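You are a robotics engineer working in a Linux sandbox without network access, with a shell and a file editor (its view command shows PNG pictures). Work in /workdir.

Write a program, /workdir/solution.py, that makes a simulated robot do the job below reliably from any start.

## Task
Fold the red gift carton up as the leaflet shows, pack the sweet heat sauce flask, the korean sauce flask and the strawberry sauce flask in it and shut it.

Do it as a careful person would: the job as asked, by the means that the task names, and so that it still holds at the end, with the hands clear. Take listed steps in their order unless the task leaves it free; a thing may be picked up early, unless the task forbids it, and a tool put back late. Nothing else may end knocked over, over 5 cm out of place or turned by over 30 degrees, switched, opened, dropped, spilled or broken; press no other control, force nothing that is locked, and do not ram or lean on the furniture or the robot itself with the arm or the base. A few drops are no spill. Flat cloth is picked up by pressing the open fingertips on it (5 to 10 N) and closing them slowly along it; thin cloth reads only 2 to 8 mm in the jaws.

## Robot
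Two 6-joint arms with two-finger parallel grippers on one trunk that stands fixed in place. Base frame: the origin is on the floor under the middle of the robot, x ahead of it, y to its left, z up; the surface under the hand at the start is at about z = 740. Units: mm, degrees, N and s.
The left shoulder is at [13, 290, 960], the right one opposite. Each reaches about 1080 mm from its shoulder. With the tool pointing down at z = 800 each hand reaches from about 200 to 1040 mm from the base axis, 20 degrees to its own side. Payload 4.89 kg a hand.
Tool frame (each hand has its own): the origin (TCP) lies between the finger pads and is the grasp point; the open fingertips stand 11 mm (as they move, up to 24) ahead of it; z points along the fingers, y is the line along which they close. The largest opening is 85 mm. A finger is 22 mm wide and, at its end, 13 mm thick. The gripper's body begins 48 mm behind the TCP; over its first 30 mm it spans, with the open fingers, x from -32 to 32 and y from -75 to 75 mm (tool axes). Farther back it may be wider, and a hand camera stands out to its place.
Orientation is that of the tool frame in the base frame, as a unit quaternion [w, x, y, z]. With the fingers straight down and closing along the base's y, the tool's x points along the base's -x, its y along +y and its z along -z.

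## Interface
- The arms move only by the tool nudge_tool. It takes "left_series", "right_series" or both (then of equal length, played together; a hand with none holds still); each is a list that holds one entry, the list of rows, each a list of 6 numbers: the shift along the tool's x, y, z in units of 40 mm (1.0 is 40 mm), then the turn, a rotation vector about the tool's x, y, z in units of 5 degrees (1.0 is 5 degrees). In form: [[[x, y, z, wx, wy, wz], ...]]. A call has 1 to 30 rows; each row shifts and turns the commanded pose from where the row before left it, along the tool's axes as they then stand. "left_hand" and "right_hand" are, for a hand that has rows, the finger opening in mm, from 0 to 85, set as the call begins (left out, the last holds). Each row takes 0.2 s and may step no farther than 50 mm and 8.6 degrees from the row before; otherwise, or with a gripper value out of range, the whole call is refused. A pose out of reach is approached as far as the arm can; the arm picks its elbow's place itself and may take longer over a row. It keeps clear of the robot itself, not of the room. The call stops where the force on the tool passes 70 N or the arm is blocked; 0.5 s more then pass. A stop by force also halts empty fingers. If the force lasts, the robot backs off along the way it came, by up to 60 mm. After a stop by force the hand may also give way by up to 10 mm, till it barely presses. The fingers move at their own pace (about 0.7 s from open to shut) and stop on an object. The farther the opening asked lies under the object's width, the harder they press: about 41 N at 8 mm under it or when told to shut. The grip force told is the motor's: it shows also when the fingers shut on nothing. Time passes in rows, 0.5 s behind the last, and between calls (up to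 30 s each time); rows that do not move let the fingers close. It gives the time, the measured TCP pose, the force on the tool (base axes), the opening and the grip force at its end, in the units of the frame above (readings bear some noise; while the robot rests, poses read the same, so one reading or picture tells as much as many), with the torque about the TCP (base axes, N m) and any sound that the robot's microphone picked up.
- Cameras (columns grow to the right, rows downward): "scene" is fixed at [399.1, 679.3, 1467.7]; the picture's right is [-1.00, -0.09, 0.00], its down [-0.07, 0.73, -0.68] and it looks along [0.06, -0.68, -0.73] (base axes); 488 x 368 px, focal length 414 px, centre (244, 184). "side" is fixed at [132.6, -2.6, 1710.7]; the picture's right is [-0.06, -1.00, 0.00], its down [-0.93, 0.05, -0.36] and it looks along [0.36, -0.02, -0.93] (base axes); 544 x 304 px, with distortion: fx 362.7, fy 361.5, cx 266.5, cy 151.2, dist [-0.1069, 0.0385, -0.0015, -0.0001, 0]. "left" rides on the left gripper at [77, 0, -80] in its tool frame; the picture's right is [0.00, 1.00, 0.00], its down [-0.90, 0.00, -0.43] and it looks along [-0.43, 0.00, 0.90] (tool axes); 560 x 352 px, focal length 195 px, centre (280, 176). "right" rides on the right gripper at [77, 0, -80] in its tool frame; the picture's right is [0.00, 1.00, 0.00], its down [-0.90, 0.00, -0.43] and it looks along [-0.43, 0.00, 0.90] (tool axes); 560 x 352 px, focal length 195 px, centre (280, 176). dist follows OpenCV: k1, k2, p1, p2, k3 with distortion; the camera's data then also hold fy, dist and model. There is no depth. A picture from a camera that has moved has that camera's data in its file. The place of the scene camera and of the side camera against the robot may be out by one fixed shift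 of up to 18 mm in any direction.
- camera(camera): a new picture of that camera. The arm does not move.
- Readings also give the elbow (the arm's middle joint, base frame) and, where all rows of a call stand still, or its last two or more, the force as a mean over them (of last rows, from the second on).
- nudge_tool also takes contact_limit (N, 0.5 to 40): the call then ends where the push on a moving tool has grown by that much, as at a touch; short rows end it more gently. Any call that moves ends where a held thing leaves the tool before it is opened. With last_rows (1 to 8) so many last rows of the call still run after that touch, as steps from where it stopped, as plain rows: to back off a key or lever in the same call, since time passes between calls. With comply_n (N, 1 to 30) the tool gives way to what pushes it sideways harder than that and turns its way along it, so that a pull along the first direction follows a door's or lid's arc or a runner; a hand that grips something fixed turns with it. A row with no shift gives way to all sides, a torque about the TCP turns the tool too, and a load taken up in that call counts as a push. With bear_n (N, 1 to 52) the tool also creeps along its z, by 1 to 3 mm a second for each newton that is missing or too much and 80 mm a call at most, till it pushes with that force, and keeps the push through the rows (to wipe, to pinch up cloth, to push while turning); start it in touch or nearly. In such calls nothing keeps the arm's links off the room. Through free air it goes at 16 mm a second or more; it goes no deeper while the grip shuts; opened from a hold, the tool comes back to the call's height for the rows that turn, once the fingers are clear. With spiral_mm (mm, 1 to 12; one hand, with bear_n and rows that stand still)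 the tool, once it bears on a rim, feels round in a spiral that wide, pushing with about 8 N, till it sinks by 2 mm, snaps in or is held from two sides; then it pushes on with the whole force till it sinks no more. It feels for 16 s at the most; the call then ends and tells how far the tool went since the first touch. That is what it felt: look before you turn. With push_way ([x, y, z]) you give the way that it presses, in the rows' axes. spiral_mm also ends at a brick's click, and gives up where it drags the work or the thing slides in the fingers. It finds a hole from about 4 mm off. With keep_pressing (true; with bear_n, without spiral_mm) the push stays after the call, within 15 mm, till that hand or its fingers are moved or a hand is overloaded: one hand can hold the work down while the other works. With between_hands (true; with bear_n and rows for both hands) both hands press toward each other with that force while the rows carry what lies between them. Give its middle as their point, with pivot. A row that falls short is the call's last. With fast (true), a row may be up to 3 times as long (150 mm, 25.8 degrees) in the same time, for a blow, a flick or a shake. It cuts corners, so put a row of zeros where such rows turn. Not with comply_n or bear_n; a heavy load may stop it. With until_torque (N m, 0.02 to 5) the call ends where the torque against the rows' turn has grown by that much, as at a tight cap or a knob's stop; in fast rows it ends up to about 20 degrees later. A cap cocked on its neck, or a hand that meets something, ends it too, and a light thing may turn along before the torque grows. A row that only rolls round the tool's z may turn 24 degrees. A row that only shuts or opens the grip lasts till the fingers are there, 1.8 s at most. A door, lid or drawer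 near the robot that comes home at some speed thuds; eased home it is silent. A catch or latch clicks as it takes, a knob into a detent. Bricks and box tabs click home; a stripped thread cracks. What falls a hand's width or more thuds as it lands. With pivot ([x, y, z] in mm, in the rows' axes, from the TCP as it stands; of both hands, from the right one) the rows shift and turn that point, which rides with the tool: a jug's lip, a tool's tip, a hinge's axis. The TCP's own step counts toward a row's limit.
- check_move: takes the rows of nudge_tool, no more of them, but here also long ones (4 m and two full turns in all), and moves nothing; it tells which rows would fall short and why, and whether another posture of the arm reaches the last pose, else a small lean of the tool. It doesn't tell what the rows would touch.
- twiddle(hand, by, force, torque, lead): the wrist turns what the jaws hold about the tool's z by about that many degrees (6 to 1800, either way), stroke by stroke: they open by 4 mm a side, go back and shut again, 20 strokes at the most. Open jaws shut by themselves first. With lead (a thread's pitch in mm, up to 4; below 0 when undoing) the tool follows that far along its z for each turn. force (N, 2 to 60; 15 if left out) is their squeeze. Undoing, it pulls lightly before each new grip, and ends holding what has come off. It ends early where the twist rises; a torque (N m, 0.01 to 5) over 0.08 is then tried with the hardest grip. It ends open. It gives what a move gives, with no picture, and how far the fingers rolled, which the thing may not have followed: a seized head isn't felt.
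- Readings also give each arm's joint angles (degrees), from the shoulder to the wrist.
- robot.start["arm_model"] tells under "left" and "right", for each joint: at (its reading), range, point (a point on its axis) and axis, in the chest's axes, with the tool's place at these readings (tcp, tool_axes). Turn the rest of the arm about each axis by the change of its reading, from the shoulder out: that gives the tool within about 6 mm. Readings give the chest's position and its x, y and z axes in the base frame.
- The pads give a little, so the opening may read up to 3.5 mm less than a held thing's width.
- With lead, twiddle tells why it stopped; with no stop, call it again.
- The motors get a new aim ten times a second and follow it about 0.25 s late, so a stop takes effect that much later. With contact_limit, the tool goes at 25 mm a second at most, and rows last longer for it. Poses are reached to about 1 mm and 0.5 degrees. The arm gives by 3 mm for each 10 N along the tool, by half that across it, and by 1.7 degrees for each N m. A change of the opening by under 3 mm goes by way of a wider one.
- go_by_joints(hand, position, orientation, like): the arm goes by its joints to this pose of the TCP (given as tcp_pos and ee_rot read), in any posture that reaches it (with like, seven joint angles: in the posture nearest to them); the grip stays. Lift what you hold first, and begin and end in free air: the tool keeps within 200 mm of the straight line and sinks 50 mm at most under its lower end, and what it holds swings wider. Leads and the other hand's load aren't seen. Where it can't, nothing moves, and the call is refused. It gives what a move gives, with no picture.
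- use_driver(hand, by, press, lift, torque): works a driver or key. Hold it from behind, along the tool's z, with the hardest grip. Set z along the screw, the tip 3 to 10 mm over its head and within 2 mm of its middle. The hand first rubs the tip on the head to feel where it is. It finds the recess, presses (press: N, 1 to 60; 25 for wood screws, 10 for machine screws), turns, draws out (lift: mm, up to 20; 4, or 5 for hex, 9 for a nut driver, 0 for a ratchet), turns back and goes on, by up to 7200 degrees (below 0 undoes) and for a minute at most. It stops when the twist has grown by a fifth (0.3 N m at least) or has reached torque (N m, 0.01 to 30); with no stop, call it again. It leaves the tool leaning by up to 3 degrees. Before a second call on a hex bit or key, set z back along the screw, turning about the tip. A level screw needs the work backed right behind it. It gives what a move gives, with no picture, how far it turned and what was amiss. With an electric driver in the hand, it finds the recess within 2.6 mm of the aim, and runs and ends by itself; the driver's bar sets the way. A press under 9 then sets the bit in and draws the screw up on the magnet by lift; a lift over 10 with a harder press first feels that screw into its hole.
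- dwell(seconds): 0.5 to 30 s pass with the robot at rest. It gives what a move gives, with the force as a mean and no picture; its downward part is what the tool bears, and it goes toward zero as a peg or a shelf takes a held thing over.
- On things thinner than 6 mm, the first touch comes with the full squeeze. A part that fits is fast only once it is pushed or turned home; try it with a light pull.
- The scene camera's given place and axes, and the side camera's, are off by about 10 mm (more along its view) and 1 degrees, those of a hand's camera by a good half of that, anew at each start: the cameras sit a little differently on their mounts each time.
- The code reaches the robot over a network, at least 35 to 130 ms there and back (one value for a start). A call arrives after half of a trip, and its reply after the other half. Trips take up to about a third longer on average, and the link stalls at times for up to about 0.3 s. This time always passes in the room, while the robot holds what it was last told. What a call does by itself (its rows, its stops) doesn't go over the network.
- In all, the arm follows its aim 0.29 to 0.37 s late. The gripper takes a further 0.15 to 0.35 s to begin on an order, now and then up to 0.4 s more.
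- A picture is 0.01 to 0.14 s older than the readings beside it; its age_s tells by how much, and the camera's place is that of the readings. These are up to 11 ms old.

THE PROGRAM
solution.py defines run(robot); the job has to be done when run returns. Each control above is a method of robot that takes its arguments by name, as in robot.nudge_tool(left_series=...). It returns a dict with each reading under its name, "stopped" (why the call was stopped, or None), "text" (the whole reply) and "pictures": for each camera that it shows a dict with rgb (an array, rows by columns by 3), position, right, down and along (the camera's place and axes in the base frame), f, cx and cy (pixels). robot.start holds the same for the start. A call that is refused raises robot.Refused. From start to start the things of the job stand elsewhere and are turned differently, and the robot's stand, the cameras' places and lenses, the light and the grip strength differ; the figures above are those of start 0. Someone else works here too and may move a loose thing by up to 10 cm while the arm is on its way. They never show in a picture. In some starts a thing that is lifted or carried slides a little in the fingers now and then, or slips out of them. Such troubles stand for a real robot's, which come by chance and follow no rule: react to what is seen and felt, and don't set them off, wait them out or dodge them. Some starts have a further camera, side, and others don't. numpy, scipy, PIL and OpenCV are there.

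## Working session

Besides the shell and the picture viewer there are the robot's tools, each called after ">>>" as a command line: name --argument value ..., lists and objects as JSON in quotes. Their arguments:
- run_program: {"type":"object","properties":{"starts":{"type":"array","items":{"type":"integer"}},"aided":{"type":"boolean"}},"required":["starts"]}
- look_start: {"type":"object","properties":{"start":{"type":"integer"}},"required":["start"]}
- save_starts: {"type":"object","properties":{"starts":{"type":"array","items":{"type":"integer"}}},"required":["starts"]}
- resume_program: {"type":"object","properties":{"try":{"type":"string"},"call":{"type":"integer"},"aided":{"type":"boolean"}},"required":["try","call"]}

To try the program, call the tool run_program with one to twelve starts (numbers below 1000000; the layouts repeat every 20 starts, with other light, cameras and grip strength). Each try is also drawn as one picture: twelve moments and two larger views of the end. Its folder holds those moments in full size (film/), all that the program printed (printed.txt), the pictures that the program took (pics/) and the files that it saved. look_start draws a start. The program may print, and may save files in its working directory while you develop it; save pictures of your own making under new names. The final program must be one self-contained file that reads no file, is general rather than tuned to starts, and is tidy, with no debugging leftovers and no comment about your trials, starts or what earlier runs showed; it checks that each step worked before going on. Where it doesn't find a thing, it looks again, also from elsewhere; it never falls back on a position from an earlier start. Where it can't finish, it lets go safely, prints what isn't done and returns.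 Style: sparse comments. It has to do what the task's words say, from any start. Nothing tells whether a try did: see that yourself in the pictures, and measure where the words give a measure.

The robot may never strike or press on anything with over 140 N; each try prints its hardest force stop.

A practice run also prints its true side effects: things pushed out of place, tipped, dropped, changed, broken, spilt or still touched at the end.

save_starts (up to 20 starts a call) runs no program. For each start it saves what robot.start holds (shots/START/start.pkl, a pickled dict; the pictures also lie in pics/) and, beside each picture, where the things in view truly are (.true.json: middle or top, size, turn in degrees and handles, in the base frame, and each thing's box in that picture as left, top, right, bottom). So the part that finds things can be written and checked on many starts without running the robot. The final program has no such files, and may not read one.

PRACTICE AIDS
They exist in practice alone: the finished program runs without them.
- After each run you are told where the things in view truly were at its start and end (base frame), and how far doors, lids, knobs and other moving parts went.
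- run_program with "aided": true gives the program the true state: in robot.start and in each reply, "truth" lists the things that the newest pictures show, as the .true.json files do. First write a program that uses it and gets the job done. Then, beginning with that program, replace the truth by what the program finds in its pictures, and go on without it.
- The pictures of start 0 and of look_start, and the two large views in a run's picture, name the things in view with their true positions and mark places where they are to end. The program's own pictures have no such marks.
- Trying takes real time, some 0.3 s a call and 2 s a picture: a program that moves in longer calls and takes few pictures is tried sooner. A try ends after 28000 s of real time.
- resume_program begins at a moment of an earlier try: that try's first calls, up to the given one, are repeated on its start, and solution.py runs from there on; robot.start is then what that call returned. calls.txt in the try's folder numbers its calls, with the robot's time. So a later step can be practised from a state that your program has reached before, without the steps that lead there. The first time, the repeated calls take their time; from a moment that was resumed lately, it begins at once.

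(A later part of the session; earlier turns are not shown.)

```bash
cd /workdir && cat flask.py table.py hands.py
```

```text
FLASKS = 'sweet heat', 'korean', 'strawberry'


def find_flask(view, name, middle, far, top=21):
    """The middle and the yaw of the named flask within far of middle, by the print and the colours of its label."""
    middle = vec(*middle[:2], TABLE + top)
    white = np.sqrt(np.maximum(view.rgb[..., 1] - np.maximum(view.rgb[..., 0] - view.rgb[..., 1], 0), 25))
    white = cv2.GaussianBlur(white, (0, 0), view.f / max(80, view.pixels(middle)[1][2]))
    layers = np.dstack([white, view.tint + np.float32((0.17, 0.2)), np.ones_like(white)])

    def grid(more, pitch):
        return np.meshgrid(*(pitch * np.arange(-((d + more) // pitch), (d + more) // pitch + 1) for d in (35, 20)))

    def mean(layer, part):
        return cv2.matchTemplate(layer, part / part.sum(), cv2.TM_CCORR)

    def match(middle, far, yaw, pitch):
        def band(y0, width, length):
            return np.float32(np.clip((width - abs(y - y0)) / pitch + 0.5, 0, 1) * np.clip((length - abs(x)) / pitch + 0.5, 0, 1))

        x, y = grid(0, pitch)
        word = band(2, 5, 17 if name == 'korean' else 25)
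        look = band(-4.5, 14.5, 29.5) - 0.55 * word - 0.15 * band(-10, 2, 22) + 0.35 * band(16, 2.5, 17)
        plain, head = band(-11, 6, 27), band(16, 4, 29)
        x, y = grid(far, pitch)
        places = middle + np.stack([x, y, 0 * x], -1) @ turn(EZ, yaw).T
        uv, c = view.pixels(places)
        uv[c[..., 2] < 10] = -9
        white, u, v, seen = cv2.split(sample(layers, uv))
        red, yellow = mean(u, head), mean(v, head)
        kinds = (red > 0.4) & (abs(yellow / red.clip(0.4)) < 0.25), (abs(red) < 0.2) & (yellow < 0.05), (red > 0.2) & (yellow < -0.25 * red)
        score = cv2.matchTemplate(white, cv2.GaussianBlur(look, (0, 0), 1.8 / pitch), cv2.TM_CCOEFF_NORMED)
        score *= kinds[FLASKS.index(name)] & (mean(white, plain) > mean(white, head) + 2.5) & (mean(seen, plain + head) > 0.95)
        i, j = np.unravel_index(score.argmax(), score.shape)
        return score[i, j], yaw, places[i + len(look) // 2, j + len(look.T) // 2]

    rough = sorted(match(middle, far + 10, yaw, 2.5) for yaw in range(0, 360, 10))[-5:]
    fine = [match(place, 6, yaw + d, 1) for _, yaw, place in rough for d in np.arange(-6, 7, 1.5)]
    score, yaw, label = max(fine, key=lambda found: found[0])
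    return (label + turn(EZ, yaw) @ (10, 2, 0), yaw) if score > 0.77 else None


class Table:
    """The free top of the table, as seen while the blank lay flat, and the places on it where the arms can work."""
    CELL, CORNER = 5, vec(100, -700)

    def __init__(self, views, shape, q):
        x, y = self.CORNER[:, None, None] + self.CELL * np.mgrid[:220, :340]
        cells = np.stack([x, y, np.full(x.shape, TABLE)], -1)
        free = np.any([morph(view.lookup(view.wood, cells), cv2.MORPH_OPEN, 4) for view in views], 0).astype(np.uint8)
        points = self.cell(shape.inside(q, -8)[:, :2])[:, ::-1].astype(np.int32).copy()
        for k in range(len(shape.parents)):
            cv2.fillConvexPoly(free, cv2.convexHull(points[shape.panel[shape.straight] == k]), 1)
        free = morph(morph(free, cv2.MORPH_CLOSE, 3), cv2.MORPH_OPEN, 5)
        parts = cv2.connectedComponents(free.astype(np.uint8), connectivity=4)[1]
        free = parts == parts[tuple(self.cell(q[:2]))]
        strip = np.where(free, x, np.nan)[:, (y[0] > 150) & (y[0] < 450) & free.any(0)]
        self.front, self.back = np.median(np.nanmin(strip, 0)), np.median(np.nanmax(strip, 0))
        free &= x <= self.back
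        self.things = self.distance(free | (x < self.front + 30))
        self.tall = self.distance(free | (x < self.back - 255))
        self.outline = cv2.convexHull(np.float32(shape.rim[:, :2]))[:, 0]
        self.outline = np.r_[self.outline, shape.rim[::8, :2]]

    def cell(self, points):
        return np.clip(np.round((points - self.CORNER) / self.CELL).astype(int), 0, (219, 339))

    def distance(self, free):
        outside, inside = (cv2.distanceTransform(m.astype(np.uint8), cv2.DIST_L2, 5) for m in (free, ~free))
        return (outside - inside) * self.CELL

    def room(self, field, points, poses):
        """How far points of the carton's frame keep from the things of field, for each pose."""
        x, y, yaw = np.moveaxis(poses, -1, 0)[..., None]
        u, v = np.transpose(points)
        cells = self.cell(np.stack([x + u * cos(yaw) - v * sin(yaw), y + u * sin(yaw) + v * cos(yaw)], -1))
        return field[cells[..., 0], cells[..., 1]].min(-1)

    def cramp(self, poses, flat):
        """By how much a pose misses what raising the back wall (flat) or the other walls needs, in mm."""
        x, y, yaw = np.moveaxis(poses, -1, 0)
        if flat:
            body = np.r_[self.outline, [(80, 310)]]
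            limits = [x + np.interp(yaw, (-90, -75, -60, -45), (424, 412, 376, 318)) - self.back, x - 560, 400 - x, y - 380,
                      y - 230 - 1.3 * (x - 400) - 3.5 * (yaw + 90), 4 * (-92 - yaw), 4 * (yaw + 55), self.front + 140 - x]
        else:
            body = np.r_[self.outline[self.outline[:, 1] < 53], [(255, 15), (255, -15), (-255, 0)]]
            arm = (325, 45), (275, 70), (225, 88), (175, 120), (125, 120), (75, 120)
            limits = [x + 335 - self.back, 490 - x, x - 590, y + 0.75 * (x - 515) + 2 * (yaw + 84) - 375, y - 330 - 5.5 * (yaw + 92),
                      4 * (-94 - yaw), 4 * (yaw + 78), self.front + 152 - x, 170 - y, -self.room(self.tall, arm, poses)]
        return np.max(limits + [10 - self.room(self.things, body, poses)], 0)

    def goal(self, flat, near):
        poses = np.mgrid[400:591:8, 170:381:8, -92:-55:2.0].reshape(3, -1).T
        return poses[np.argmin(np.maximum(self.cramp(poses, flat), -22) + 0.03 * self.apart(poses, near))]

    @staticmethod
    def apart(a, b):
        return np.linalg.norm((a - b) * (1, 1, 4), axis=-1)

    def way(self, start, goal):
        """The pose to slide the flat blank to next: the goal, or one from which the goal has a free way."""
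        def rub(a, b):
            poses = a + (b - a) * np.linspace(0.1, 1, 10)[:, None, None]
            return np.maximum(enough - self.room(self.things, self.outline, poses), self.front + 130 - poses[..., 0]).max(0).clip(0)

        enough = min(14, self.room(self.things, self.outline, np.array([start, goal])).min() - 3)
        stops = np.mgrid[380:701:20, 170:431:20, 0:0.8:0.25].reshape(3, -1).T
        stops[:, 2] = start[2] + (goal[2] - start[2]) * stops[:, 2]
        stops = stops[self.apart(stops, start) > 30]
        cost = np.maximum(rub(start, stops), rub(stops, goal)) + 0.02 * (self.apart(start, stops) + self.apart(stops, goal))
        return goal if rub(start, goal[None])[0] + 0.02 * self.apart(start, goal) < cost.min() + 4 else stops[cost.argmin()]


def wall_way(deg):
    return vec(0, cos(deg), sin(deg))


class Hands(Arms):
    """Works in the carton's frame: origin under the middle of the floor, x to the right, y toward the lid."""

    def __init__(self, robot):
        super().__init__(robot)
        self.eyes = Eyes()
        self.index = self.eyes.shape.index
        self.q, self.doubt, self.drift = np.zeros((3, 3 + len(self.index)))
        self.table = self.views = None

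    @property
    def O(self):
        return vec(*self.q[:2], TABLE)

    @property
    def C(self):
        return turn(EZ, self.q[2])

    def picture(self, s):
        return self.eyes.view(s, self.take(self.robot.camera(camera=HAND[s]))['pictures'][HAND[s]])

    def angle(self, name):
        return self.q[self.index[name]]

    def expect(self, angles, doubt=7, drift=2.5):
        for name, deg in angles.items():
            k = self.index[name]
            self.q[k], self.doubt[k], self.drift[k] = deg, doubt, drift

    def look(self, *others, shift=3):
        """Measures the carton; others are sets of angles that it may have instead. Returns how much of it matches."""
        self.views = views = [self.picture(s) for s in HAND]
        doubt = np.hypot(self.doubt, np.r_[shift, shift, shift / 3, self.drift[3:] + 0.2])
        best = self.eyes.fit(views, self.q, doubt)
        if best.share < 0.65:
            moved = self.eyes.search(views, self.q, 112, range(-36, 37, 6), 8)
            best = max(best, self.eyes.fit(views, moved, np.maximum(doubt, np.r_[8, 8, 4, 0 * doubt[3:]])), key=lambda fit: fit.score)
        for angles in others:
            q, wide = np.r_[best.q[:3], self.q[3:]], doubt.copy()
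            for name, deg in angles.items():
                q[self.index[name]], wide[self.index[name]] = deg, 10
            other = self.eyes.fit(views, q, wide)
            if other.score > best.score + 12:
                best = other
        if best.share > 0.5:
            self.q, self.doubt = best.q, np.minimum(best.doubt, 8)
        return best.share

    def confirm(self, name, low, high, *instead):
        """Whether a crease is seen to stand within these bounds, rather than at one of the angles instead."""
        return self.look(*({name: deg} for deg in instead)) > 0.5 and low <= self.angle(name) <= high

    def world(self, tip, M, gap):
        return self.O + self.C @ (tip - M[:, 2] * reach(gap)), self.C @ M

    def local(self, p):
        return self.C.T @ (p - self.O)

    def axes(self, s):
        return self.C.T @ self.pose(s)[1]

    def opening(self, s):
        return float(self.read(s, 'finger_gap'))

    def tip(self, s):
        p, M = self.pose(s)
        return self.local(p + M[:, 2] * reach(self.opening(s)))

    def felt(self, s):
        return self.C.T @ self.force(s)

    def go(self, s, way, gap=None, **options):
        """Takes the middle of the fingertips along way, a list of (place, tool axes)."""
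        g = self.opening(s) if gap is None else gap
        if 'push_way' in options:
            options['push_way'] = [float(v) for v in self.axes(s).T @ unit(options['push_way'])]
        return self.play({s: [self.world(p, M, g) for p, M in way]}, None if gap is None else {s: gap}, **options)

    def shift(self, s, d, **options):
        return self.go(s, [(self.tip(s) + d, self.axes(s))], **options)

    def grip(self, s, gap, rows=3):
        self.play({s: []}, {s: gap}, still=rows)
        return self.opening(s)

    def on_card(self, s):
        return 1.5 < self.opening(s) < 6

    def route(self, s, tip, M, gap, height):
        """TCP poses up to height, over to the place and down to it; the wrist rolls by way of its middle."""
        def parts(A):
            lean = Rot.align_vectors([A[:, 2]], [-EZ])[0]
            x = lean.inv().apply(A[:, 0])
            least = 50 if s == R else -10
            return np.r_[lean.as_rotvec(), (np.degrees(np.arctan2(x[1], x[0])) - least) % 360 + least]

        (p0, M0), (p1, M1) = self.pose(s), self.world(tip, M, gap)
        a, b = (np.r_[p[:2], max(p[2], TABLE + height + 20)] for p in (p0, p1))
        u, v = parts(M0), parts(M1)
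        n = max(np.linalg.norm(b - a) / 44, np.hypot(v[3] - u[3], np.degrees(np.linalg.norm(v[:3] - u[:3]))) / 7, 1)
        way = [(a, M0)] if a[2] > p0[2] + 1 else []
        for t in steps(0, 1, 1 / n):
            w = u + (v - u) * t
            way.append((a + (b - a) * t, Rot.from_rotvec(w[:3]).as_matrix() @ tool(vec(cos(w[3]), sin(w[3]), 0))))
        return way + ([(p1, M1)] if b[2] > p1[2] + 1 else [])

    def travel(self, places, height=110, late=None):
        """Takes each hand of places, {hand: (tips, axes, opening)}, there through free air."""
        for s in set(self.pressing) & set(places):
            self.lift(s)
        ways = {s: self.route(s, *place, height) for s, place in places.items()}
        if late:
            ways[late] = [self.pose(late)] * 5 + ways[late]
        if self.play(ways, {s: place[2] for s, place in places.items()}, step=46, astep=8)['stopped']:
            raise Failed('a hand met something on its way')

    def approach(self, places, height=110, late=None):
        """Travels and looks, and follows the carton where it has been moved meanwhile."""
        for _ in range(3):
            self.travel(places, height, late)
            before = self.q[:3].copy()
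            self.look()
            if Table.apart(before, self.q[:3]) < 14:
                return

    def hold_down(self, s, force=40, level=3):
        tip, M = self.tip(s), self.axes(s)
        tip[2] = level + 1 + 11 * abs(M[2, 0])
        self.go(s, [(tip, M)])
        self.press(s, force)

    def press(self, s, force):
        """Leaves the hand bearing down by the arm's own give."""
        for _ in range(5):
            lack = force - self.felt(s)[2]
            if abs(lack) < 0.15 * force:
                self.pressing[s] = force
                return
            p, M = self.pose(s)
            self.play({s: [(p - M @ (M[2] * lack * GIVE), M)]}, step=4, still=2, loaded=True)
        raise Failed('a hand cannot hold the carton down')

    def keep_hold(self, moving):
        for s in set(self.pressing) - set(moving):
            if self.felt(s)[2] < self.pressing[s] / 2:
                self.press(s, self.pressing.pop(s))

    def lift(self, s):
        rise = 14 + 0.3 * self.pressing.pop(s, 0)
        self.go(s, [(self.tip(s) + EZ * rise, self.axes(s))], self.gap[s] and self.gap[s] + 5, loaded=True)

    @staticmethod
    def behind(hinge, u, n, length, r, M, half=13):
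        """The middle of a fingertip that bears, r from its hinge, on a panel that runs along u and faces n."""
        corners = np.array([M @ vec(x, y, 0) for x in (-11, 11) for y in (-half, half)])
        depth = corners @ n
        w = np.exp((depth.min() - depth) / 2)
        corner = w @ corners / w.sum()
        up = -M[:, 2]
        clear = max(0, -(length - r) * (up @ n) / (up @ u)) if up @ u > 0.3 else 0
        return hinge + u * (r - corner @ u) + n * (1.5 + clear - depth.min())

    def raise_edge(self, s, edge, out, lengths, M):
        """Presses the fingers' side on a flat panel's cut end and swings it up by friction."""
        def way(deg):
            return out * cos(deg) + EZ * sin(deg)

        push = 13
        start = edge + out * 17
        parts = (0, 0.6, 1.3, 2, 3, 4, 5.5, 7, 9, 11, 13, 15, 17, 20), np.arange(20, 45, 3), np.arange(44, 60, 3)
        for _ in range(3):
            self.go(s, [(start + EZ * 4, M)])
            self.go(s, [(start - EZ * 6, M)], contact_limit=3, step=1.5)
            for _ in range(5):
                self.go(s, [], still=4, bear_n=push, push_way=-out)
                if self.felt(s) @ out > 4:
                    break
            for part, length in zip(parts, lengths):
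                p, A = self.tip(s) - length * way(part[0]), self.axes(s)
                along = way((part[0] + part[-1]) / 2)
                self.go(s, [(p + length * way(t), A) for t in part[1:]], wait=3 * (part[0] == 0), bear_n=push, push_way=-along)
                slipped = part[0] == 0 and self.felt(s) @ along < 4
                if slipped:
                    break
            self.go(s, [(self.tip(s) + out * 6 + EZ * 4, M), (start + out * 8 + EZ * self.tip(s)[2], M)])
            if not slipped:
                return
            self.look()
        raise Failed('an edge does not come up')
```

```bash
cd /workdir && cat job.py
```

```text
class Walls(Hands):
    """Folds the blank into an open box."""

    def survey(self):
        views = []
        for x, z, roll in ((560, 1020, 0), (470, 1050, -25), (400, 1000, 20), (640, 1080, 25), (450, 1100, 0)):
            ways = {s: [(vec(x, 110 - s * 215, z), turn(EZ, s * roll) @ tool(-EX))] for s in HAND}
            self.play(ways, {s: 85 for s in HAND})
            views += [self.picture(s) for s in HAND]
            if len(views) > 4:
                q = self.eyes.search(views[2:], np.r_[500, 200, self.q[2:]], 280, range(-230, 130, 8), 14)
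                self.eyes.mounts[:] = 0
                fit = self.eyes.fit(views, q, np.r_[20, 20, 6, self.q[3:] + 0.01], calibrate=True)
                if fit.share > 0.75 and fit.score > 200:
                    self.q = fit.q
                    self.table = Table(self.eyes.learn_wood(views, fit.q), self.eyes.shape, fit.q)
                    return
        raise Failed('the flat carton is not to be seen')

    def calibrate(self):
        views = []
        for k in range(3):
            self.approach({s: (vec(s * 150, 15 * k, 130), tool((-EY, s * EX, s * EX + EY)[k]), 85) for s in HAND}, 100)
            views += self.views
        self.q = self.eyes.fit(views, self.q, np.r_[10, 10, 3, 0 * self.q[3:] + 0.01], calibrate=True).q

    def drag(self, goal, flat):
        """Slides the blank by pressing on it with both hands, at spots that suit both arms."""
        start = self.q[:3].copy()
        goal = start + (goal - start) * min(1, 54 / max(1, abs(goal[2] - start[2])))
        end = goal + (goal - start) * min(0.12, 12 / Table.apart(goal, start))

        def frame(t):
            x, y, yaw = start + (end - start) * t
            return vec(x, y, TABLE), turn(EZ, yaw)

        def strain(pair):
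            worst = 0
            for origin, C in map(frame, (0, 0.5, 1)):
                at = {s: origin + C @ p for s, p in pair.items()}
                far = [np.hypot(at[s][0] - 60, at[s][1] + 420 * s) for s in HAND]
                edge = self.table.front + 25 - min(at[s][0] for s in HAND)
                worst = max(worst, 400 - min(far), max(far) - 840, 220 - at[L][1] + at[R][1], edge)
            return worst

        spots = [vec(s * u, v, 0) for u, v in ((138, 0), (100, -85), (100, 85), (50, 170), (0, -90), (0, 0)) for s in HAND]
        spots = min(({L: p, R: q} for p in spots for q in spots), key=strain) if flat else {s: s * EX * 138 for s in HAND}
        M = frame(0.5)[1].T @ tool(-EX)
        self.travel({s: (spots[s] + EZ * 30, M, 0) for s in HAND})
        self.look()
        if Table.apart(start, self.q[:3]) > 20:
            return
        self.play({s: [self.world(spots[s] + EZ * 4.5, M, 0)] for s in HAND})
        self.play({s: [] for s in HAND}, still=5, bear_n=15)
        held = {s: self.local(self.pose(s)[0]) for s in HAND}
        far = max(np.linalg.norm(frame(1)[0] + frame(1)[1] @ held[s] - self.pose(s)[0]) for s in HAND)
        way = [frame(t) for t in steps(0, 1, 5 / far)]
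        self.play({s: [(origin + C @ held[s], C @ self.axes(s)) for origin, C in way] for s in HAND}, loaded=True)
        self.play({s: [(self.pose(s)[0] + EZ * h, self.pose(s)[1]) for h in (8, 90)] for s in HAND}, loaded=True)
        self.q[:3] = goal
        self.look(shift=12)

    def bring(self, flat):
        """Slides the blank to where there is room to raise the back wall (flat) or the other walls."""
        table = self.table
        goal = table.goal(False, vec(515, 250, -86))
        if flat:
            goal = table.goal(True, goal)
        for tries in range(8):
            if table.cramp(self.q[:3], flat) < max(-4, table.cramp(goal, flat) + 6) + 2 * tries:
                return
            self.drag(table.way(self.q[:3], goal) if flat else goal, flat)
        raise Failed('the carton does not slide to a free place')

    @staticmethod
    def over(s, x, gap, lean, y=0):
        return vec(s * x, y, 20), tool(s * EX, s * EX * tan(lean)), gap

    def hold_side(self, s, height=130):
        tip, M, gap = self.over(s, 141, 64, 30)
        self.travel({s: (tip, M, min(gap, self.gap[s]))}, height)
        if self.gap[s] < gap:
            self.go(s, [(tip, M)], gap, still=2)
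        self.hold_down(s)

    def pinch_flap(self):
        for _ in range(3):
            if self.angle('flap') < 15:
                M = tool(-EY, -EY * tan(1))
                self.approach({R: self.over(R, 10, 0, 25, 10), L: (vec(0, 304, 15), M, 0)})
                self.hold_down(R, 42)
                self.raise_edge(L, vec(0, 287, 0), EY, (64.5, 62, 62), M)
                self.expect({'flap': 28})
            M = tool(-EX, EY * tan(20))
            self.travel({L: (vec(0, 261.5, 19) - M[:, 2] * 35, M, 50), R: self.over(R, 141, 0, 30)}, 60)
            self.hold_side(R, 10)
            if self.confirm('flap', 15, 60, 0):
                self.go(L, [(vec(0, 261.5, 19), M), (vec(0, 235.2, 37.2), M)], step=12)
                self.grip(L, 0)
                if self.on_card(L):
                    return
                self.go(L, [(self.tip(L) - M[:, 2] * 40, M)], 50, wait=3)
        raise Failed('the tuck flap cannot be gripped')

    def back_wall(self):
        """Raises the back wall by the lid, whose own crease is bent backward so that it stays out of the way."""
        root = vec(0, 51.5, 1.5)

        def axes(deg):
            return tool(-EX, EY * tan(90 - deg))

        def by_flap(chain, flap, r=29):
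            return root + 170.7 * wall_way(chain) + r * wall_way(flap), axes(flap)

        def at(wall, lid, d=92):
            return root + 71 * wall_way(wall) + d * wall_way(lid), axes(lid)

        self.bring(True)
        self.calibrate()
        self.bring(True)
        self.pinch_flap()
        self.go(L, [by_flap(t, np.interp(t, (50, 112, 130), (70, 112, 114))) for t in steps(2, 130, 6)])
        self.go(L, [by_flap(t, np.interp(t, (64, 112, 130), (83, 112, 114))) for t in steps(130, 64, 6)])
        self.go(L, [by_flap(64, 83, -5)], 26, wait=3, step=12)
        self.go(L, [at(63, 66)], 0, still=3)
        if not self.on_card(L):
            raise Failed('the lid has left the fingers')
        self.go(L, sweep(at, 6, (63, 66), (66, 66), (72, 45), (90, 50), (125, 70), (153, 84)))
        self.go(L, [], still=16, bear_n=52)
        self.go(L, sweep(at, 6, (160, 84), (135, 66), (110, 60), (125, 70), (153, 84)))
        self.go(L, [], still=16, bear_n=52)
        self.go(L, sweep(at, 6, (160, 84), (135, 66), (85, 50)))
        p, M = at(85, 56, 182)
        self.go(L, [at(85, 50, 110), (p, M), (p - EX * 100, M)], 40, wait=2, step=30)
        self.expect({'back': 85, 'lid': -40, 'flap': 2, 'left back ear': -39, 'right back ear': -39})
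        if not self.confirm('back', 68, 105, 60):
            raise Failed('the back wall does not stand')

    def front_wall(self):
        def at(deg):
            A = tool(-EY, vec(0.2, -np.interp(deg, (60, 120, 170), (0.2, 0.12, 0.1)), 0))
            hinge = vec(-28, -51.5, 1.5)
            return self.behind(hinge, vec(0, -cos(deg), sin(deg)), vec(0, -sin(deg), -cos(deg)), 71, 56, A), A

        def on_edge(deg):
            return vec(-34, -51.5 - 71 * cos(deg), 5.5 + 71 * sin(deg)), tool(-EY, EX * 0.2)

        self.bring(False)
        for _ in range(3):
            if self.angle('front') < 15:
                M = tool(-EY, EY * tan(1))
                self.travel({L: self.over(L, 42, 44, 40, -2)})
                self.approach({R: (vec(-30, -139.5, 15), M, 0)}, 90)
                self.hold_down(L, 42)
                self.raise_edge(R, vec(-30, -122.5, 0), -EY, (71, 69, 69), M)
                self.expect({'front': 30})
                self.hold_side(L, 10)
            if self.confirm('front', 15, 110, 0):
                first = self.angle('front') - 8
                p, A = at(first)
                self.go(R, [(p - EY * 20 + EZ * 30, A), (p - EY * 20, A)] + [at(t) for t in steps(first, 126, 8)])
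                self.go(R, [on_edge(t) for t in (133, 138, 143, 148, 153)], step=8)
                self.go(R, [], still=16, bear_n=45, push_way=-EZ)
                self.go(R, [on_edge(t) for t in (150, 143, 138, 133)], step=8)
                self.go(R, [at(t) for t in steps(126, 78, 7)])
                self.shift(R, -EY * 15)
                self.expect({'front': 92, 'left front ear': -40, 'right front ear': -40})
                if self.confirm('front', 78, 110, 65, 35):
                    return
        raise Failed('the front wall does not stand')

    @staticmethod
    def fork(s, f, deg, lean=8, r=33, off=0, out=0, slant=0):
        """Fingertips astride the ear of side s on the back (f = 1) or front (f = -1) wall, which leans outward."""
        up, inward = vec(0, f * sin(lean), cos(lean)), vec(0, -f * cos(lean), sin(lean))
        u, v = (s * EX * cos(a) + inward * sin(a) for a in (deg, max(deg, -15)))
        z = -up * cos(slant) - v * sin(slant)
        x = f * (v * cos(slant) - up * sin(slant))
        h = 43 - 7 * min(slant / 30, 1)
        return vec(80 * s, 51.5 * f, 1.5) + u * r + up * h - inward * off - z * out, np.c_[x, np.cross(z, x), z]

    def ear(self, s, f):
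        """Swings an ear in between the loosely shut fingers, and far beyond its place, since it springs back."""
        def at(deg, **more):
            slant = np.interp(deg, (10, 80), (46, 0)) if f > 0 else 0
            r = np.interp(deg, (10, 80, 105, 135), (28, 32, 32, 41))
            p, M = self.fork(s, f, deg, np.interp(deg, (100, 150), (8, 4)), r, slant=slant, **more)
            return p, turn(EX, np.interp(deg, (90, 135), (0, 16)) * (f > 0)) @ M

        name = HAND[s] + (' back ear' if f > 0 else ' front ear')
        for _ in range(3):
            first = self.angle(name)
            if first > 10:
                self.approach({s: (*at(first, out=45), 34)}, 150)
                self.go(s, [at(first)], step=20)
            elif f > 0:
                first = 0
                self.approach({s: (*at(0, off=18, out=55), 56)}, 150)
                self.go(s, [at(0, off=18)], step=20)
                self.go(s, [at(0, off=2)], 30, step=8)
            else:
                first = -15
                self.approach({s: (*at(-36, out=40), 50)}, 85)
                self.go(s, [at(-36), at(-15)], step=20)
            self.go(s, [at(first)], 6, still=2)
            self.go(s, [at(t) for t in steps(first, 154, 7)])
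            self.go(s, [at(t) for t in steps(154, 86, 7)] + [at(86, out=20), at(86, out=42)], 10)
            self.expect({name: 78})
            if self.confirm(name, 60, 110, 45, 10, -35):
                return
        raise Failed('the %s does not stay in' % name)

    def ears(self):
        self.travel({R: self.over(R, 141, 64, 30)})
        for s in (L, R):
            self.hold_side(-s, 10 if s == L else 130)
            self.ear(s, 1)
            self.ear(s, -1)

    def under(self, s, gap, root, bend, lean):
        """Where the outer finger bears on the inner wall, with the outer wall and the fold above it at these angles."""
        def u(deg):
            return s * EX * cos(deg) + EZ * sin(deg)

        A = tool(-EY, s * EX * tan(lean))
        hinge = s * EX * 83.3 + EZ * 1.5 + 70.8 * u(root) + 7 * u(root + bend / 4)
        p = self.behind(hinge, u(root + bend), u(root + bend - 90), 68, 45, A, 6.5 if gap else 13)
        return p + (u(-lean) * (gap / 2 + 6.5) if gap else 0), A

    def swing(self, s, gap, *stations):
        self.go(s, sweep(partial(self.under, s, gap), 7, *stations), step=18)

    @staticmethod
    def floor(s):
        return vec(s * 30, 0, 20), tool(-EY, s * EX * 0.25), 0

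    def outer_wall(self, s):
        out = s * EX
        outer, top, inner = (HAND[s] + part for part in (' outer', ' top', ' inner'))
        for _ in range(3):
            if self.angle(inner) < 15:
                M = tool(out, -out * tan(1))
                self.approach({-s: self.floor(-s), s: (out * 246.5 + EZ * 15, M, 28)}, 100 if s == L else 150, -s)
                self.hold_down(-s, 42)
                self.raise_edge(s, out * 229.5, out, (75, 67, 66), M)
                self.expect({inner: 27})
            root = max(0, self.angle(outer) - 3)
            p, A = self.under(s, 0, root, 22, 35)
            p[2] = max(p[2], 11)
            self.travel({s: (p + out * 25, A, 0)}, 60)
            if self.confirm(inner, 15, 70, 0):
                self.go(s, [(p, A)], step=15)
                self.swing(s, 0, (root, 22, 35), (root + 14, 48, 35), (44, 58, 22), (86, 60, 26), (44, 30, 22))
                self.shift(s, out * 25 + EZ * 10)
                self.expect({outer: 36, inner: 27})
                self.expect({top: 2}, 1, 0.5)
                if self.confirm(outer, 24, 60, 15, 0):
                    return
        raise Failed('the %s wall does not come up' % outer)

    def outer_walls(self):
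        for s in (L, R):
            self.outer_wall(s)

    def roll(self, s):
        """Stands the outer wall up and rolls the inner one over the ears, until it lies in the fingers' fork."""
        def rest():
            return self.angle(side + ' outer') + 4, self.angle(side + ' top') + self.angle(side + ' inner') - 3, 22

        out, side = s * EX, HAND[s]
        p, A = self.under(s, 66, *rest())
        self.approach({s: (p + out * 24, A, 24)}, 150)
        p, A = self.under(s, 66, *rest())
        self.go(s, [(p + out * 24, A)], 66, still=1)
        self.go(s, [(p, A)], step=18)
        self.swing(s, 66, rest(), (55, 56, 22), (86, 68, 26), (90, 92, 20))
        self.go(s, [(out * 63 + EZ * 60, tool(-EY, out * tan(16)))], 48, step=6)
        self.expect({side + ' outer': 89, side + ' top': 11, side + ' inner': 95, side + ' back ear': 90, side + ' front ear': 90}, 3)

    def seat(self, f):
        """Stands the back or front wall upright by its left ear, so that its ears lie low under the side's fold."""
        self.approach({L: (*self.fork(L, f, 80, 12, 30, out=42), 30)}, 85)
        self.go(L, [self.fork(L, f, 80, 12, 30)], step=20)
        self.go(L, [self.fork(L, f, 88, 12, 30)], 0, still=2)
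        self.go(L, [self.fork(L, f, 88, lean, 30) for lean in steps(12, -14, 1.6)], contact_limit=6)
        hinge, back = vec(0, 51.5 * f, 1.5), turn(EX, -7.5 if f > 0 else 5)
        self.go(L, [(hinge + back @ (self.tip(L) - hinge), back @ self.axes(L))], astep=2)
        self.go(L, [(self.tip(L) + EZ * h, self.axes(L)) for h in (3, 45)], 26, wait=3, step=22)
        self.expect({'back': 84} if f > 0 else {'front': 87}, 5)
        self.look()

    def tuck(self, s):
        out, M = s * EX, tool(-EY)
        self.clicks = 0
        self.go(s, [(out * 62 + EZ * 36, M)], step=6)
        for gap in (36, 24, 16):
            self.go(s, [(out * (87 - gap / 2) + EZ * 34, M)], gap, still=1)
        self.go(s, [(out * 79.5 + EZ * 24 + EY * 22, tool(-EY, -EY * tan(25)))], step=6)

    def bear(self, s, gap, force):
        for _ in range(3):
            self.go(s, [], gap, still=6, bear_n=force, keep_pressing=True, push_way=-EZ)
            if self.felt(s)[2] > 0.7 * force or self.clicks:
                break

    def latch(self, s):
        """Bears on the fold with the palm while the fingers sweep the tab over its slot."""
        side = HAND[s]
        for force in (20, 28, 14, 35):
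            for gap, f in ((17, force), (10, 46), (4, force), (13, 48)):
                if not self.clicks:
                    self.bear(s, gap, f)
            if not self.clicks:
                self.go(s, [(self.tip(s) + EZ * 3, self.axes(s))], 17, wait=1, still=1)
        if not self.clicks:
            raise Failed('the %s tab does not click home' % side)
        self.expect({side + ' outer': 90, side + ' top': 93, side + ' inner': 86, side + ' back ear': 89, side + ' front ear': 89}, 0.5, 0)

    def unpress(self, s):
        self.go(s, [(self.tip(s) + EZ * 6, self.axes(s))], 36, wait=3, still=1)
        self.go(s, [(s * EX * 76 + EZ * 100 - EY * 12, self.axes(s))], step=20)
        self.travel({s: self.park(s)}, 150)

    def park(self, s):
        return vec(s * 235, -20, 170), tool(-EY), self.gap[s]

    def slide(self, goal):
        """Slides the box along the table by the wall that the right hand holds."""
        tip, M = self.tip(R) + EZ * 2, self.axes(R)
        self.go(R, [(tip, M)], still=1)
        self.q[:3] = goal
        self.go(R, [(tip, M)], step=12, astep=2)

    def inner_walls(self):
        self.roll(R)
        self.seat(1)
        self.seat(-1)
        self.travel({L: self.floor(L)}, 85)
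        self.hold_down(L)
        self.tuck(R)
        self.latch(R)
        self.bear(R, 0, 35)
        self.roll(L)
        self.tuck(L)
        self.latch(L)
        self.unpress(L)
        self.look()
        self.slide(vec(525, 235, -88))
        self.unpress(R)
        self.look(*({side + ' outer': 55, side + ' top': 30, side + ' inner': 70} for side in HAND.values()), shift=6)
        if min(self.angle(side + ' outer') for side in HAND.values()) < 80:
            raise Failed('a side wall has sprung open')
```

```bash
cd /workdir && cat lid.py dev.py lg.sh show.py
```

```text
class Job(Walls):
    """Packs the box and shuts it."""

    def seek(self, name):
        """Looks for a flask from one place after another, over the tray and on the way to the box."""
        x = max(400, self.table.front + 180)
        for dx, y, roll in ((0, -130, 0), (80, -200, 25), (40, 40, 0), (110, -60, -50), (20, 150, -30), (0, -220, 50)):
            M = self.C.T @ turn(EZ, roll) @ tool(-EX)
            self.travel({R: (self.local(vec(x + dx, y, TABLE + 190)), M, 85)}, 170)
            found = find_flask(self.picture(R), name, vec(x + dx, y), 260)
            if found and found[0][0] < self.table.back - 240:
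                yield found

    def pick(self, name, place, yaw):
        def above(height):
            axis = self.C.T @ vec(cos(yaw), sin(yaw), 0)
            return vec(*self.local(place)[:2], height), tool(axis * np.sign(axis[0]))

        for height, gap in ((70, 70), (105, 70), (70, 66), (120, 60), (70, 58)):
            self.travel({R: (*above(height), gap)}, 130)
            found = find_flask(self.picture(R), name, place, 110)
            if found:
                moved = np.linalg.norm(found[0] - place) > 15
                place, yaw = found
                if not moved:
                    low = 16.5 - 5 * (self.table.room(self.table.things, [(0, 0)], place) > 5)
                    self.go(R, [above(55), above(32)], step=20)
                    self.go(R, [above(low)], step=5, contact_limit=6)
                    if self.tip(R)[2] < low + 3 and 44 < self.grip(R, 0) < 54:
                        return True
                    self.go(R, [above(70)], gap, wait=3, step=20)
            elif height > 70:
                break
        return False

    def stow(self, name, level):
        M, place = tool(EX), vec(0, -3, 0)
        self.play({R: self.route(R, place + EZ * 100, M, 50, 120)}, still=3, step=40)
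        self.look()
        if self.opening(R) > 40:
            found = find_flask(self.views[1], name, self.pose(R)[0], 25, self.tip(R)[2] + 10)
            if found:
                place[0] = (self.tip(R) - self.local(found[0]))[0]
            self.go(R, [(place + EZ * 100, M), (place + EZ * 62, M)], step=20)
            self.go(R, [(place + EZ * max(32, 9 + 17 * level), M)], step=5, contact_limit=3)
        held = self.opening(R) > 40
        self.go(R, [(self.tip(R) + EZ * 2, M), (place + EZ * 110, M)], 57, wait=3, step=30)
        return held

    def packed(self, name, level):
        for tip in (None, vec(-25, -20, 130)):
            if tip is not None:
                self.go(R, [(tip, tool(EX))], 85)
            found = find_flask(self.picture(R), name, self.O, 40, 20 + 17 * level)
            if found:
                return True
        return False

    def pack(self, level):
        name = FLASKS[level]
        for _ in range(5):
            if not any(self.pick(name, *found) for found in self.seek(name)):
                break
            held = self.stow(name, level)
            if self.packed(name, level) or held:
                return
        raise Failed('the %s flask cannot be picked up' % name)

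    @staticmethod
    def edgewise(wall, lid, d, flap=None):
        """Fingertips astride the lid, d from its hinge, or astride the tuck flap, d from the flap's hinge."""
        z = -wall_way(lid + (flap or 0))
        p = vec(0, 51.5, 1.5) + 71 * wall_way(wall) - z * d + (0 if flap is None else 99.7 * wall_way(lid))
        y = np.cross(EX, z)
        return p, turn(y, 0 if flap is None else 25) @ np.c_[-EX, y, z]

    def raise_lid(self):
        """Forks the tuck flap's left edge, swings the lid upright and takes it between the fingers."""
        def at(deg, off, depth=25):
            z = vec(sin(50), 0, -cos(50))
            y = unit(np.cross(wall_way(deg), z))
            return self.edgewise(self.angle('back'), deg, 135)[0] - EX * 66.5 + z * depth - y * off, np.c_[np.cross(y, z), y, z]

        self.approach({L: (*at(self.slope(), 10, -30), 70), R: (vec(81, -22, 92), tool(-EY, -EY * 0.3), 0)}, 150)
        self.hold_down(R, 20, 75)
        self.go(L, [at(self.slope(), 10)], step=20)
        self.go(L, [at(t, 33) for t in steps(self.slope(), 86, 7)], step=25)
        self.go(L, [at(90, 0)], 10, step=11, still=1)
        self.go(L, [self.edgewise(self.angle('back'), 90, d) for d in (118, 97)], step=20)
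        self.go(L, [self.edgewise(self.angle('back'), 90, 94)], 0, still=2)
        if not self.on_card(L):
            raise Failed('the lid cannot be gripped')
        self.travel({R: (vec(190, 40, 150), tool(EX, EX), 0)}, 100)
        self.go(L, [self.edgewise(88, t, 94) for t in np.r_[steps(90, 122, 7), steps(122, 90, 7)]])
        self.expect({'back': 87, 'lid': 4, 'flap': -1}, 3)

    def slope(self):
        return self.angle('back') + self.angle('lid')

    def take_lid(self, s):
        p, M = self.edgewise(88, 90, 125)
        self.approach({s: (p + s * EX * 125, M, 76)}, 175)
        self.go(s, [(p, M)], step=30)
        self.go(s, [(p, M), self.edgewise(88, 90, 97)], 10, wait=3, step=15)
        self.go(s, [self.edgewise(88, 90, 94)], 0, still=2)
        if not self.on_card(s):
            raise Failed('the lid cannot be gripped')

    def wing(self, s):
        def at(deg):
            M = tool(s * EX, vec(s, np.interp(deg, (70, 150), (0, -0.85)), 0))
            u, n = s * EX * cos(deg) - EY * sin(deg), s * EX * sin(deg) + EY * cos(deg)
            return self.behind(vec(72 * s, 55, 128), u, n, 62, 42, M), M

        name = HAND[s] + ' wing'
        for _ in range(3):
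            p, M = at(-16)
            self.travel({s: (p + s * EX * 50, M, 0)}, 160)
            if s == R:
                self.go(s, [(p, M)] + sweep(at, 8, [-16], [170], [110], [170], [110], [170]), step=25)
            else:
                self.go(s, [(p, M)] + sweep(at, 8, [-16], [170]), step=25, still=40)
            p, M = at(80)
            self.go(s, sweep(at, 8, [170], [80]) + [(p + s * EX * 70, M)], step=30)
            self.travel({s: (vec(s * 85, -85, 150), tool(-EY, -EY * 0.3), 0)}, 140)
            self.expect({name: 88})
            if self.confirm(name, 76, 115, 60, 30, 0):
                return
        raise Failed('the %s does not stay folded' % name)

    def wings(self):
        self.raise_lid()
        self.wing(R)
        p, M = self.edgewise(88, 90, 112)
        self.go(L, [(p, M), (p - EX * 250, M)], 40, wait=3)
        self.take_lid(R)
        self.wing(L)

    def hold_rim(self, s):
        """Holds the box down by a side wall without pushing that wall inward."""
        self.approach({s: (vec(s * 88, -15, 92), tool(s * EX, s * EX * tan(21)), 0)}, 100)
        self.hold_down(s, 28, 68)
        for _ in range(3):
            push = self.felt(s)[0]
            if s * push > 3:
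                self.shift(s, EX * push * 0.25, still=2, loaded=True)

    def flap(self):
        self.hold_rim(L)
        self.go(R, [self.edgewise(88, 90, 120), self.edgewise(88, 90, 24, 0)], 16, wait=2, step=16)
        self.grip(R, 0, 2)
        self.go(R, [self.edgewise(88, np.interp(t, (0, 50), (90, 62)), 24, t) for t in steps(0, 116, 7)])
        self.go(R, [self.edgewise(88, np.interp(t, (62, 116), (98, 62)), 24, t) for t in steps(116, 62, 7)])
        self.go(R, [self.edgewise(88, 98, 95, 62)], 30, wait=2, step=25)
        self.expect({'lid': 6, 'flap': 58})
        if not self.confirm('flap', 40, 100, 25, 0):
            raise Failed('the tuck flap does not stay folded')

    def shut(self):
        """One finger bears on the lid and the other on the tuck flap, which it steers in behind the front wall."""
        gap = 56

        def on_lid(lid, r):
            return vec(-10, 53, 72.5) + (99.7 - r) * wall_way(lid) + 1.5 * wall_way(lid - 90)

        def astride(lid, flap, r):
            a = on_lid(lid, np.sqrt((gap - 2) ** 2 - (r * sin(flap)) ** 2) - r * cos(flap))
            b = on_lid(lid, 0) - 1.5 * wall_way(lid - 90) + r * wall_way(lid + flap) + 1.5 * wall_way(lid + flap - 90)
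            y = unit(a - b)
            return (a + b) / 2, np.c_[-EX, y, np.cross(y, EX)]

        stations = (86, 80, 50), (97, 76, 50), (110, 100, 48), (122, 122, 45), (140, 121, 43), (152, 118, 42)
        p, M = astride(*stations[0])
        flat = tool(-EX, EY * tan(10))
        way = [(p - M[:, 2] * 45, M), (p, M)] + sweep(astride, 5, *stations)
        way += [(on_lid(t, 45) - flat[:, 1] * gap / 2, flat) for t in (153, 156, 160, 164, 168, 172)]
        self.go(R, [(vec(190, -40, 205), tool(-EY))], 0)
        for _ in range(3):
            self.hold_rim(R)
            self.approach({L: (*way[0], gap)}, 205)
            self.go(L, way[1:], step=8, astep=4, contact_limit=16)
            reached = np.argmin([np.linalg.norm(tip - self.tip(L)) for tip, _ in way])
            if reached > len(way) - 3:
                self.go(L, [], still=8, bear_n=15, push_way=-EZ)
                self.go(L, [(self.tip(L) + EZ * 30, flat)], step=3, loaded=True)
                return self.inspect()
            self.go(L, way[max(0, reached - 1)::-1], step=15)
        raise Failed('the lid is blocked')

    def inspect(self):
        self.travel({s: (vec(s * 170, 0, 85), tool(s * EX, s * EX), 0) for s in HAND}, 130)
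        self.expect({'back': 87, 'lid': 92, 'flap': 88, 'left wing': 89, 'right wing': 89}, 3, 1)
        share = self.look({'lid': 75, 'flap': 80}, {'lid': 55, 'flap': 70})
        self.travel({s: self.park(s) for s in HAND}, 150)
        if share < 0.7 or self.slope() < 170:
            raise Failed('the lid does not stay shut')

    def let_go(self):
        self.pressing.clear()
        for s in HAND:
            with suppress(Failed, self.robot.Refused):
                p, M = self.pose(s)
                if p[2] < TABLE + 260:
                    away = p - M[:, 2] * 45
                    self.play({s: [(away, M), (away + EZ * 90, M)]}, {s: np.clip(self.opening(s) + 10, 40, 85)}, wait=4, step=15)


def run(robot):
    job = Job(robot)
    stages = [('find the carton', job.survey), ('raise the back wall', job.back_wall), ('raise the front wall', job.front_wall),
              ('fold the ears in', job.ears), ('raise the outer walls', job.outer_walls), ('lock the inner walls', job.inner_walls),
              *(('pack the %s flask' % name, partial(job.pack, k)) for k, name in enumerate(FLASKS)),
              ('fold the wings', job.wings), ('fold the tuck flap', job.flap), ('shut the lid', job.shut)]
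    for k, (_, stage) in enumerate(stages):
        try:
            stage()
        except (Failed, robot.Refused) as trouble:
            job.let_go()
            print('Stopped: %s. Not done: %s.' % (trouble, ', '.join(what for what, _ in stages[k:])))
            return
    print('The carton is folded, packed and shut.')


import pickle,sys,time as _time
_LOG=open('log.txt','w')
np.set_printoptions(precision=1,suppress=True,linewidth=250)
def log(*a):
    _LOG.write(' '.join(('%.1f'%x if isinstance(x,float) else str(x)) for x in a)+'\n'); _LOG.flush()
_NAMES={'front':'front wall','back':'back wall','lid':'lid','flap':'tuck flap'}
for _h in HAND.values():
    for _a,_b in {'front ear':'front ear','back ear':'back ear','wing':'lid wing','outer':'outer wall','top':'wall top','inner':'inner wall'}.items(): _NAMES[_h+' '+_a]=_h+' '+_b
_SHORT={k:''.join(w[0] for w in k.split()) if ' ' in k else k[:2] for k in _NAMES}
def _who(skip=('play','go','shift','grip','look','confirm','approach','travel','picture','take','_who','keep_hold','press','hold_down','<listcomp>','<genexpr>')):
    f=sys._getframe(1); o=[]
    while f:
        n=f.f_code.co_name
        if n in skip and not o: last=n
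        elif n not in('run','_run'):
            return '%s:%d'%(n,f.f_lineno), last
        else: return n,''
        f=f.f_back
class Count:
    def __init__(s,robot): s.r=robot; s.n=0; s.start=robot.start; s.Refused=robot.Refused
    def __getattr__(s,k):
        def f(**a):
            s.n+=1; return getattr(s.r,k)(**a)
        return f
_Job=Job
class Job(_Job):
    def __init__(s,robot):
        super().__init__(Count(robot)); s.T={}; s.fresh=set(); s.note(robot.start); s.npic=0
    def note(s,r):
        for t in r.get('truth') or []: k=t['name'].replace('red gift carton ',''); s.T[k]=t; s.fresh.add(k)
    def take(s,r):
        super().take(r); s.note(r); t=r.get('text','')
        if r.get('stopped') and 'changed by as much' not in r['stopped']: log('   STOP',r['stopped'][:130])
        for l in t.split('\n'):
            if any(w in l for w in('short','sound','click','heard','thud')): log('   TXT',l[:160])
        return r
    def play(s,ways,*a,**k):
        r=super().play(ways,*a,**k); w=_who()
        for h in ways:
            o=[x for x in HAND if x not in ways and np.linalg.norm(s.felt(x))>3]
            log('  %s %s'%w,HAND[h][0],s.tip(h),'F',s.felt(h),'g',s.opening(h),*(['other',s.felt(o[0])] if o else []))
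        return r
    def picture(s,h):
        v=super().picture(h); p=dict(v.picture); p['rgb']=cv2.imencode('.jpg',p['rgb'],[cv2.IMWRITE_JPEG_QUALITY,97,cv2.IMWRITE_JPEG_SAMPLING_FACTOR,cv2.IMWRITE_JPEG_SAMPLING_FACTOR_444])[1]
        with open('snaps.pkl','ab') as f: pickle.dump(dict(tag=_who()[0],cam=HAND[h],n=s.robot.n,pic=p,truth=s.now.get('truth'),known={k:v.get('now') for k,v in s.T.items()},q=s.q.copy(),doubt=s.doubt.copy(),drift=s.drift.copy(),mounts=s.eyes.mounts.copy(),wood=dict(s.eyes.wood),now={k:v for k,v in s.now.items() if k not in('pictures','truth','text','arm_model')}),f)
        s.npic+=1
        return v
    def look(s,*a,**k):
        s.fresh=set(); q0=s.q.copy(); share=super().look(*a,**k); c=s.T.get('red gift carton'); o=''
        for n,j in s.index.items():
            t=s.T[_NAMES[n]]['now'] if _NAMES[n] in s.fresh else None
            if abs(s.q[j])>3.5 or (t and abs(t)>3.5): o+=' %s=%d'%(_SHORT[n],round(s.q[j]))+('' if t is None or abs(t-s.q[j])<3.5 else '(%d)'%round(t))
        e=''
        if c and 'red gift carton' in s.fresh: e='err %s %.1f%s'%(s.C.T@vec(*(s.q[:2]-c['centre'][:2]),0)*1,s.q[2]-c['yaw'],' tilt%d'%c['tilt'] if c['tilt'] else ''); e=e.replace('  0. ]',']').replace(' 0. ]',']')
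        log('LOOK',_who()[0],'p%d t%d'%(s.npic-2,s.now['time']),'%.2f'%share,s.q[:3],'moved %.0f'%Table.apart(q0[:3],s.q[:3]),e,'|'+o)
        return share
    def survey(s):
        super().survey(); t=s.table; B=t.goal(False,vec(515,250,-86)); A=t.goal(True,B)
        log('SURVEY',s.q[:3],'front',t.front,'back',t.back,'A',A,t.cramp(A,True),'B',B,t.cramp(B,False),s.eyes.mounts.ravel())
    def calibrate(s):
        super().calibrate(); log('CALIB',s.q[:3],s.eyes.mounts.ravel())
        if SHORT:
            s.bring(True); log('CRAMP',s.table.cramp(s.q[:3],True))
            for n in FLASKS:
                for f in s.seek(n): break
            raise Failed('short')
    def drag(s,goal,flat): log('DRAG',s.q[:3],'->',goal); super().drag(goal,flat)
    def let_go(s): log('FAILED',sys.exc_info()[1]); super().let_go()
_find=find_flask
def find_flask(view,name,*a):
    r=_find(view,name,*a); t=_J[0].T.get(name+' sauce flask')
    log('FLASK',name,_who(('find_flask',))[0],r and (r[0][:2],round(r[1])),t and (t['centre'],t['yaw'],t['tilt'])); return r
_J=[]; _init=Job.__init__
def _i(s,r): _J[:]=[s]; _init(s,r)
Job.__init__=_i
SHORT=0
#!/bin/bash
# lg.sh run pattern : compact log
cut -c1-260 $(ls -d /workdir/runs/*$1* | tail -1)/log.txt | sed 's/^LOOK //; s/ lfe=\(89\|90\) lbe=\(89\|90\)//; s/ [lr]o=\(89\|90\) [lr]t=93 [lr]i=86//g; s/ rfe=\(89\|90\) rbe=\(89\|90\)//; s/stopped in row //; s/; the commanded pose is now.*//; s/  */ /g; s/\[ /[/g'
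from vt import *
def load(run,i,S=None):
    S=S or snaps(run); E=Eyes(); E.mounts=S[i]['mounts'].copy(); E.wood=S[i]['wood']
    return E,S,[E.view(SIDE[s['cam']],pic(s)) for s in S[i:i+2]]
if __name__=='__main__':
    ims=[];lab=[]
    for a in sys.argv[1:]:
        run,_,I=a.partition(':'); run=glob.glob('runs/*'+run.replace('_','_start'))[-1][5:]; S=snaps(run)
        for i in I.split(','):
            i=int(i); E,S,V=load(run,i,S); j=min(i+2-(S[i]['cam']=='right'),len(S)-1)
            ims.append(draw(E,V[0],S[i]['q'],k=1.5)); lab.append('%s %d %s'%(run,i,S[i]['tag']))
    mont(ims,'v/a.png',2,1,lab)
```

```bash
cd /workdir && ls runs | tail -12; ./lg.sh 047_start216 | tail -40
```

```text
045_start12
045_start14
045_start19
045_start4
046_start200
046_start207
046_start213
046_start217
047_start201
047_start205
047_start211
047_start216
 hold_side:771 travel r [141.6 0.1 20.2] F [0. 0. 0.8] g 63.7 other [1.3 -2.5 35.8]
 hold_side:774 hold_down r [141.9 -0.5 9.5] F [-0.5 0.5 -0.3] g 63.7 other [2.7 -3.2 35.7]
 hold_side:774 hold_down r [141.1 0.2 7.6] F [4.3 -1.6 16.5] g 67.2 other [1.6 -1.6 34.6]
 hold_side:774 hold_down r [141.1 0.9 7.4] F [6.6 -3.1 27.2] g 70.5 other [1.4 -1.7 34.1]
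 hold_side:774 hold_down r [140.9 1.2 7.1] F [10.1 -5.8 34.6] g 70.8 other [1.1 -1.5 34. ]
 STOP 1 (left hand): the held thing left the tool
 lift:649 go r [140.1 3.4 7.6] F [6.4 -3.9 21.9] g 68.3
 lift:649 go r [140.1 3.7 7.5] F [8. -1.3 29.7] g 69.8
 lift:649 go r [139.6 4. 7.3] F [9.1 -1.8 35.6] g 72.4
 lift:649 go l [-140.5 -3. 31.9] F [0.4 -0.5 0.1] g 68.3 other [8.7 -1.9 36.6]
 ear:888 approach l [-147.5 77. 71.8] F [-0.4 0.2 0.3] g 56.2 other [8.8 -1.1 37. ]
ear:888 p32 t231 0.68 [502.9 251.6 -86.1] moved 1 err [0.4 -0.1] -0.1 | fr=91 ba=89 li=-28 fl=10 lfe=-38 lbe=-38(0) rfe=-39 rbe=-29(0)
 ear:889 go l [-110. 77.2 36.3] F [0.1 -0.5 0. ] g 56.2 other [8.6 -1.4 36.5]
 ear:890 go l [-107.6 57.8 36. ] F [-0.3 0.4 -0.7] g 30.6 other [7.6 -1.4 36. ]
 ear:895 go l [-107.9 56.6 37.2] F [0.8 0.9 0. ] g 6.3 other [7.9 -1.6 36.6]
 ear:896 go l [-46.2 34.7 42.8] F [-3.1 -5.6 -0.6] g 21.3 other [6.7 -1.1 38. ]
 STOP 7 (left hand): the held thing left the tool
 ear:897 go r [137. 5.4 7.7] F [5.4 -0.9 20. ] g 67.4
 ear:897 go r [136.7 6.1 7.6] F [5.4 -2.7 30.6] g 69.7
 ear:897 go r [136.7 6.1 7.2] F [6.3 -3.6 36.8] g 72.2
 ear:897 go l [-81.7 30.3 91.6] F [0.5 -0. 0.4] g 9.2 other [5.9 -4.6 37.2]
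ear:899 p34 t254 0.82 [504.2 253.5 -86.2] moved 2 err [0.5 0.2] -0.2 | fr=92 ba=92 li=-28(66) fl=10(-48) lfe=-40 lbe=-39(60) lw=0(54) rfe=-39 rbe=-29(1)
 ear:888 approach l [-148.5 84.4 72.7] F [0.7 0.6 -0.6] g 56.3 other [5.6 -3.9 38.2]
ear:888 p36 t259 0.72 [504.3 253.4 -86.2] moved 0 err [0.7 0.3] -0.2 | fr=91 ba=94 li=-27 fl=5 lfe=-40 lbe=-38(60) lw=0(54) rfe=-40 rbe=-28(1)
 ear:889 go l [-108.9 71.7 35.2] F [-3.8 -2. 7.9] g 58.0 other [4.6 -3.4 37.1]
 ear:890 go l [-109.7 58.7 36.9] F [-0.2 -0.6 0.1] g 30.0 other [5.8 -4.4 37.8]
 ear:895 go l [-108.3 55.5 37.2] F [0. -0.1 -0.2] g 5.9 other [5.3 -3.8 38.1]
 ear:896 go l [-43. 36.1 45. ] F [-0.5 0. -0.8] g 6.0 other [4.3 -4.3 36.6]
 ear:897 go l [-83.3 33.5 89.3] F [-1.1 -1. -0.2] g 9.7 other [4.6 -3.4 38.6]
ear:899 p38 t275 0.49 [504.3 253.4 -86.2] moved 0 err [0.7 0.3] -0.2 tilt4 | fr=91 ba=94 li=-27(59) fl=5 lfe=-40 lbe=78(64) lw=0(92) rfe=-40 rbe=-28(1) ro=0(4)
 ear:884 approach l [-84.3 32.5 95.1] F [0.4 -0. -0.3] g 34.3 other [4.4 -3.8 37.9]
ear:884 p40 t279 0.79 [504.6 254.3 -86.3] moved 1 err [-0.3 0.6] -0.3 | fr=92 ba=94 li=-27(59) fl=5(-48) lfe=-40 lbe=78(64) lw=0(65) rfe=-39 rbe=-28(1)
 ear:885 go l [-88.1 25.5 46.9] F [-1.5 -0.9 3.2] g 35.2 other [4.8 -4. 37.2]
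 ear:895 go l [-87.1 26.7 48.1] F [-0.7 -0.3 -0. ] g 5.6 other [4.6 -3.5 37.7]
 ear:896 go l [-43.5 36.3 44.9] F [-0.4 -0.2 0.4] g 6.1 other [4.2 -3.2 38.2]
 ear:897 go l [-82.4 30.5 90.4] F [-1.1 0.1 0.8] g 9.9 other [4.1 -3.2 37.7]
ear:899 p42 t289 0.80 [504.7 254.4 -86.3] moved 0 err [-0.5 -0.3] -0.3 | fr=92 ba=94 li=-27(58) fl=5(-48) lfe=-40 lbe=-38(64) lw=0(65) rfe=-39 rbe=-29(1)
FAILED the left back ear does not stay in
 let_go:1249 play l [-82.1 37.3 228.4] F [0.1 -0.2 0.5] g 40.2 other [4.3 -2.7 38.8]
 let_go:1249 play r [164.5 3.8 131.8] F [0.4 0.1 0.2] g 82.8
```

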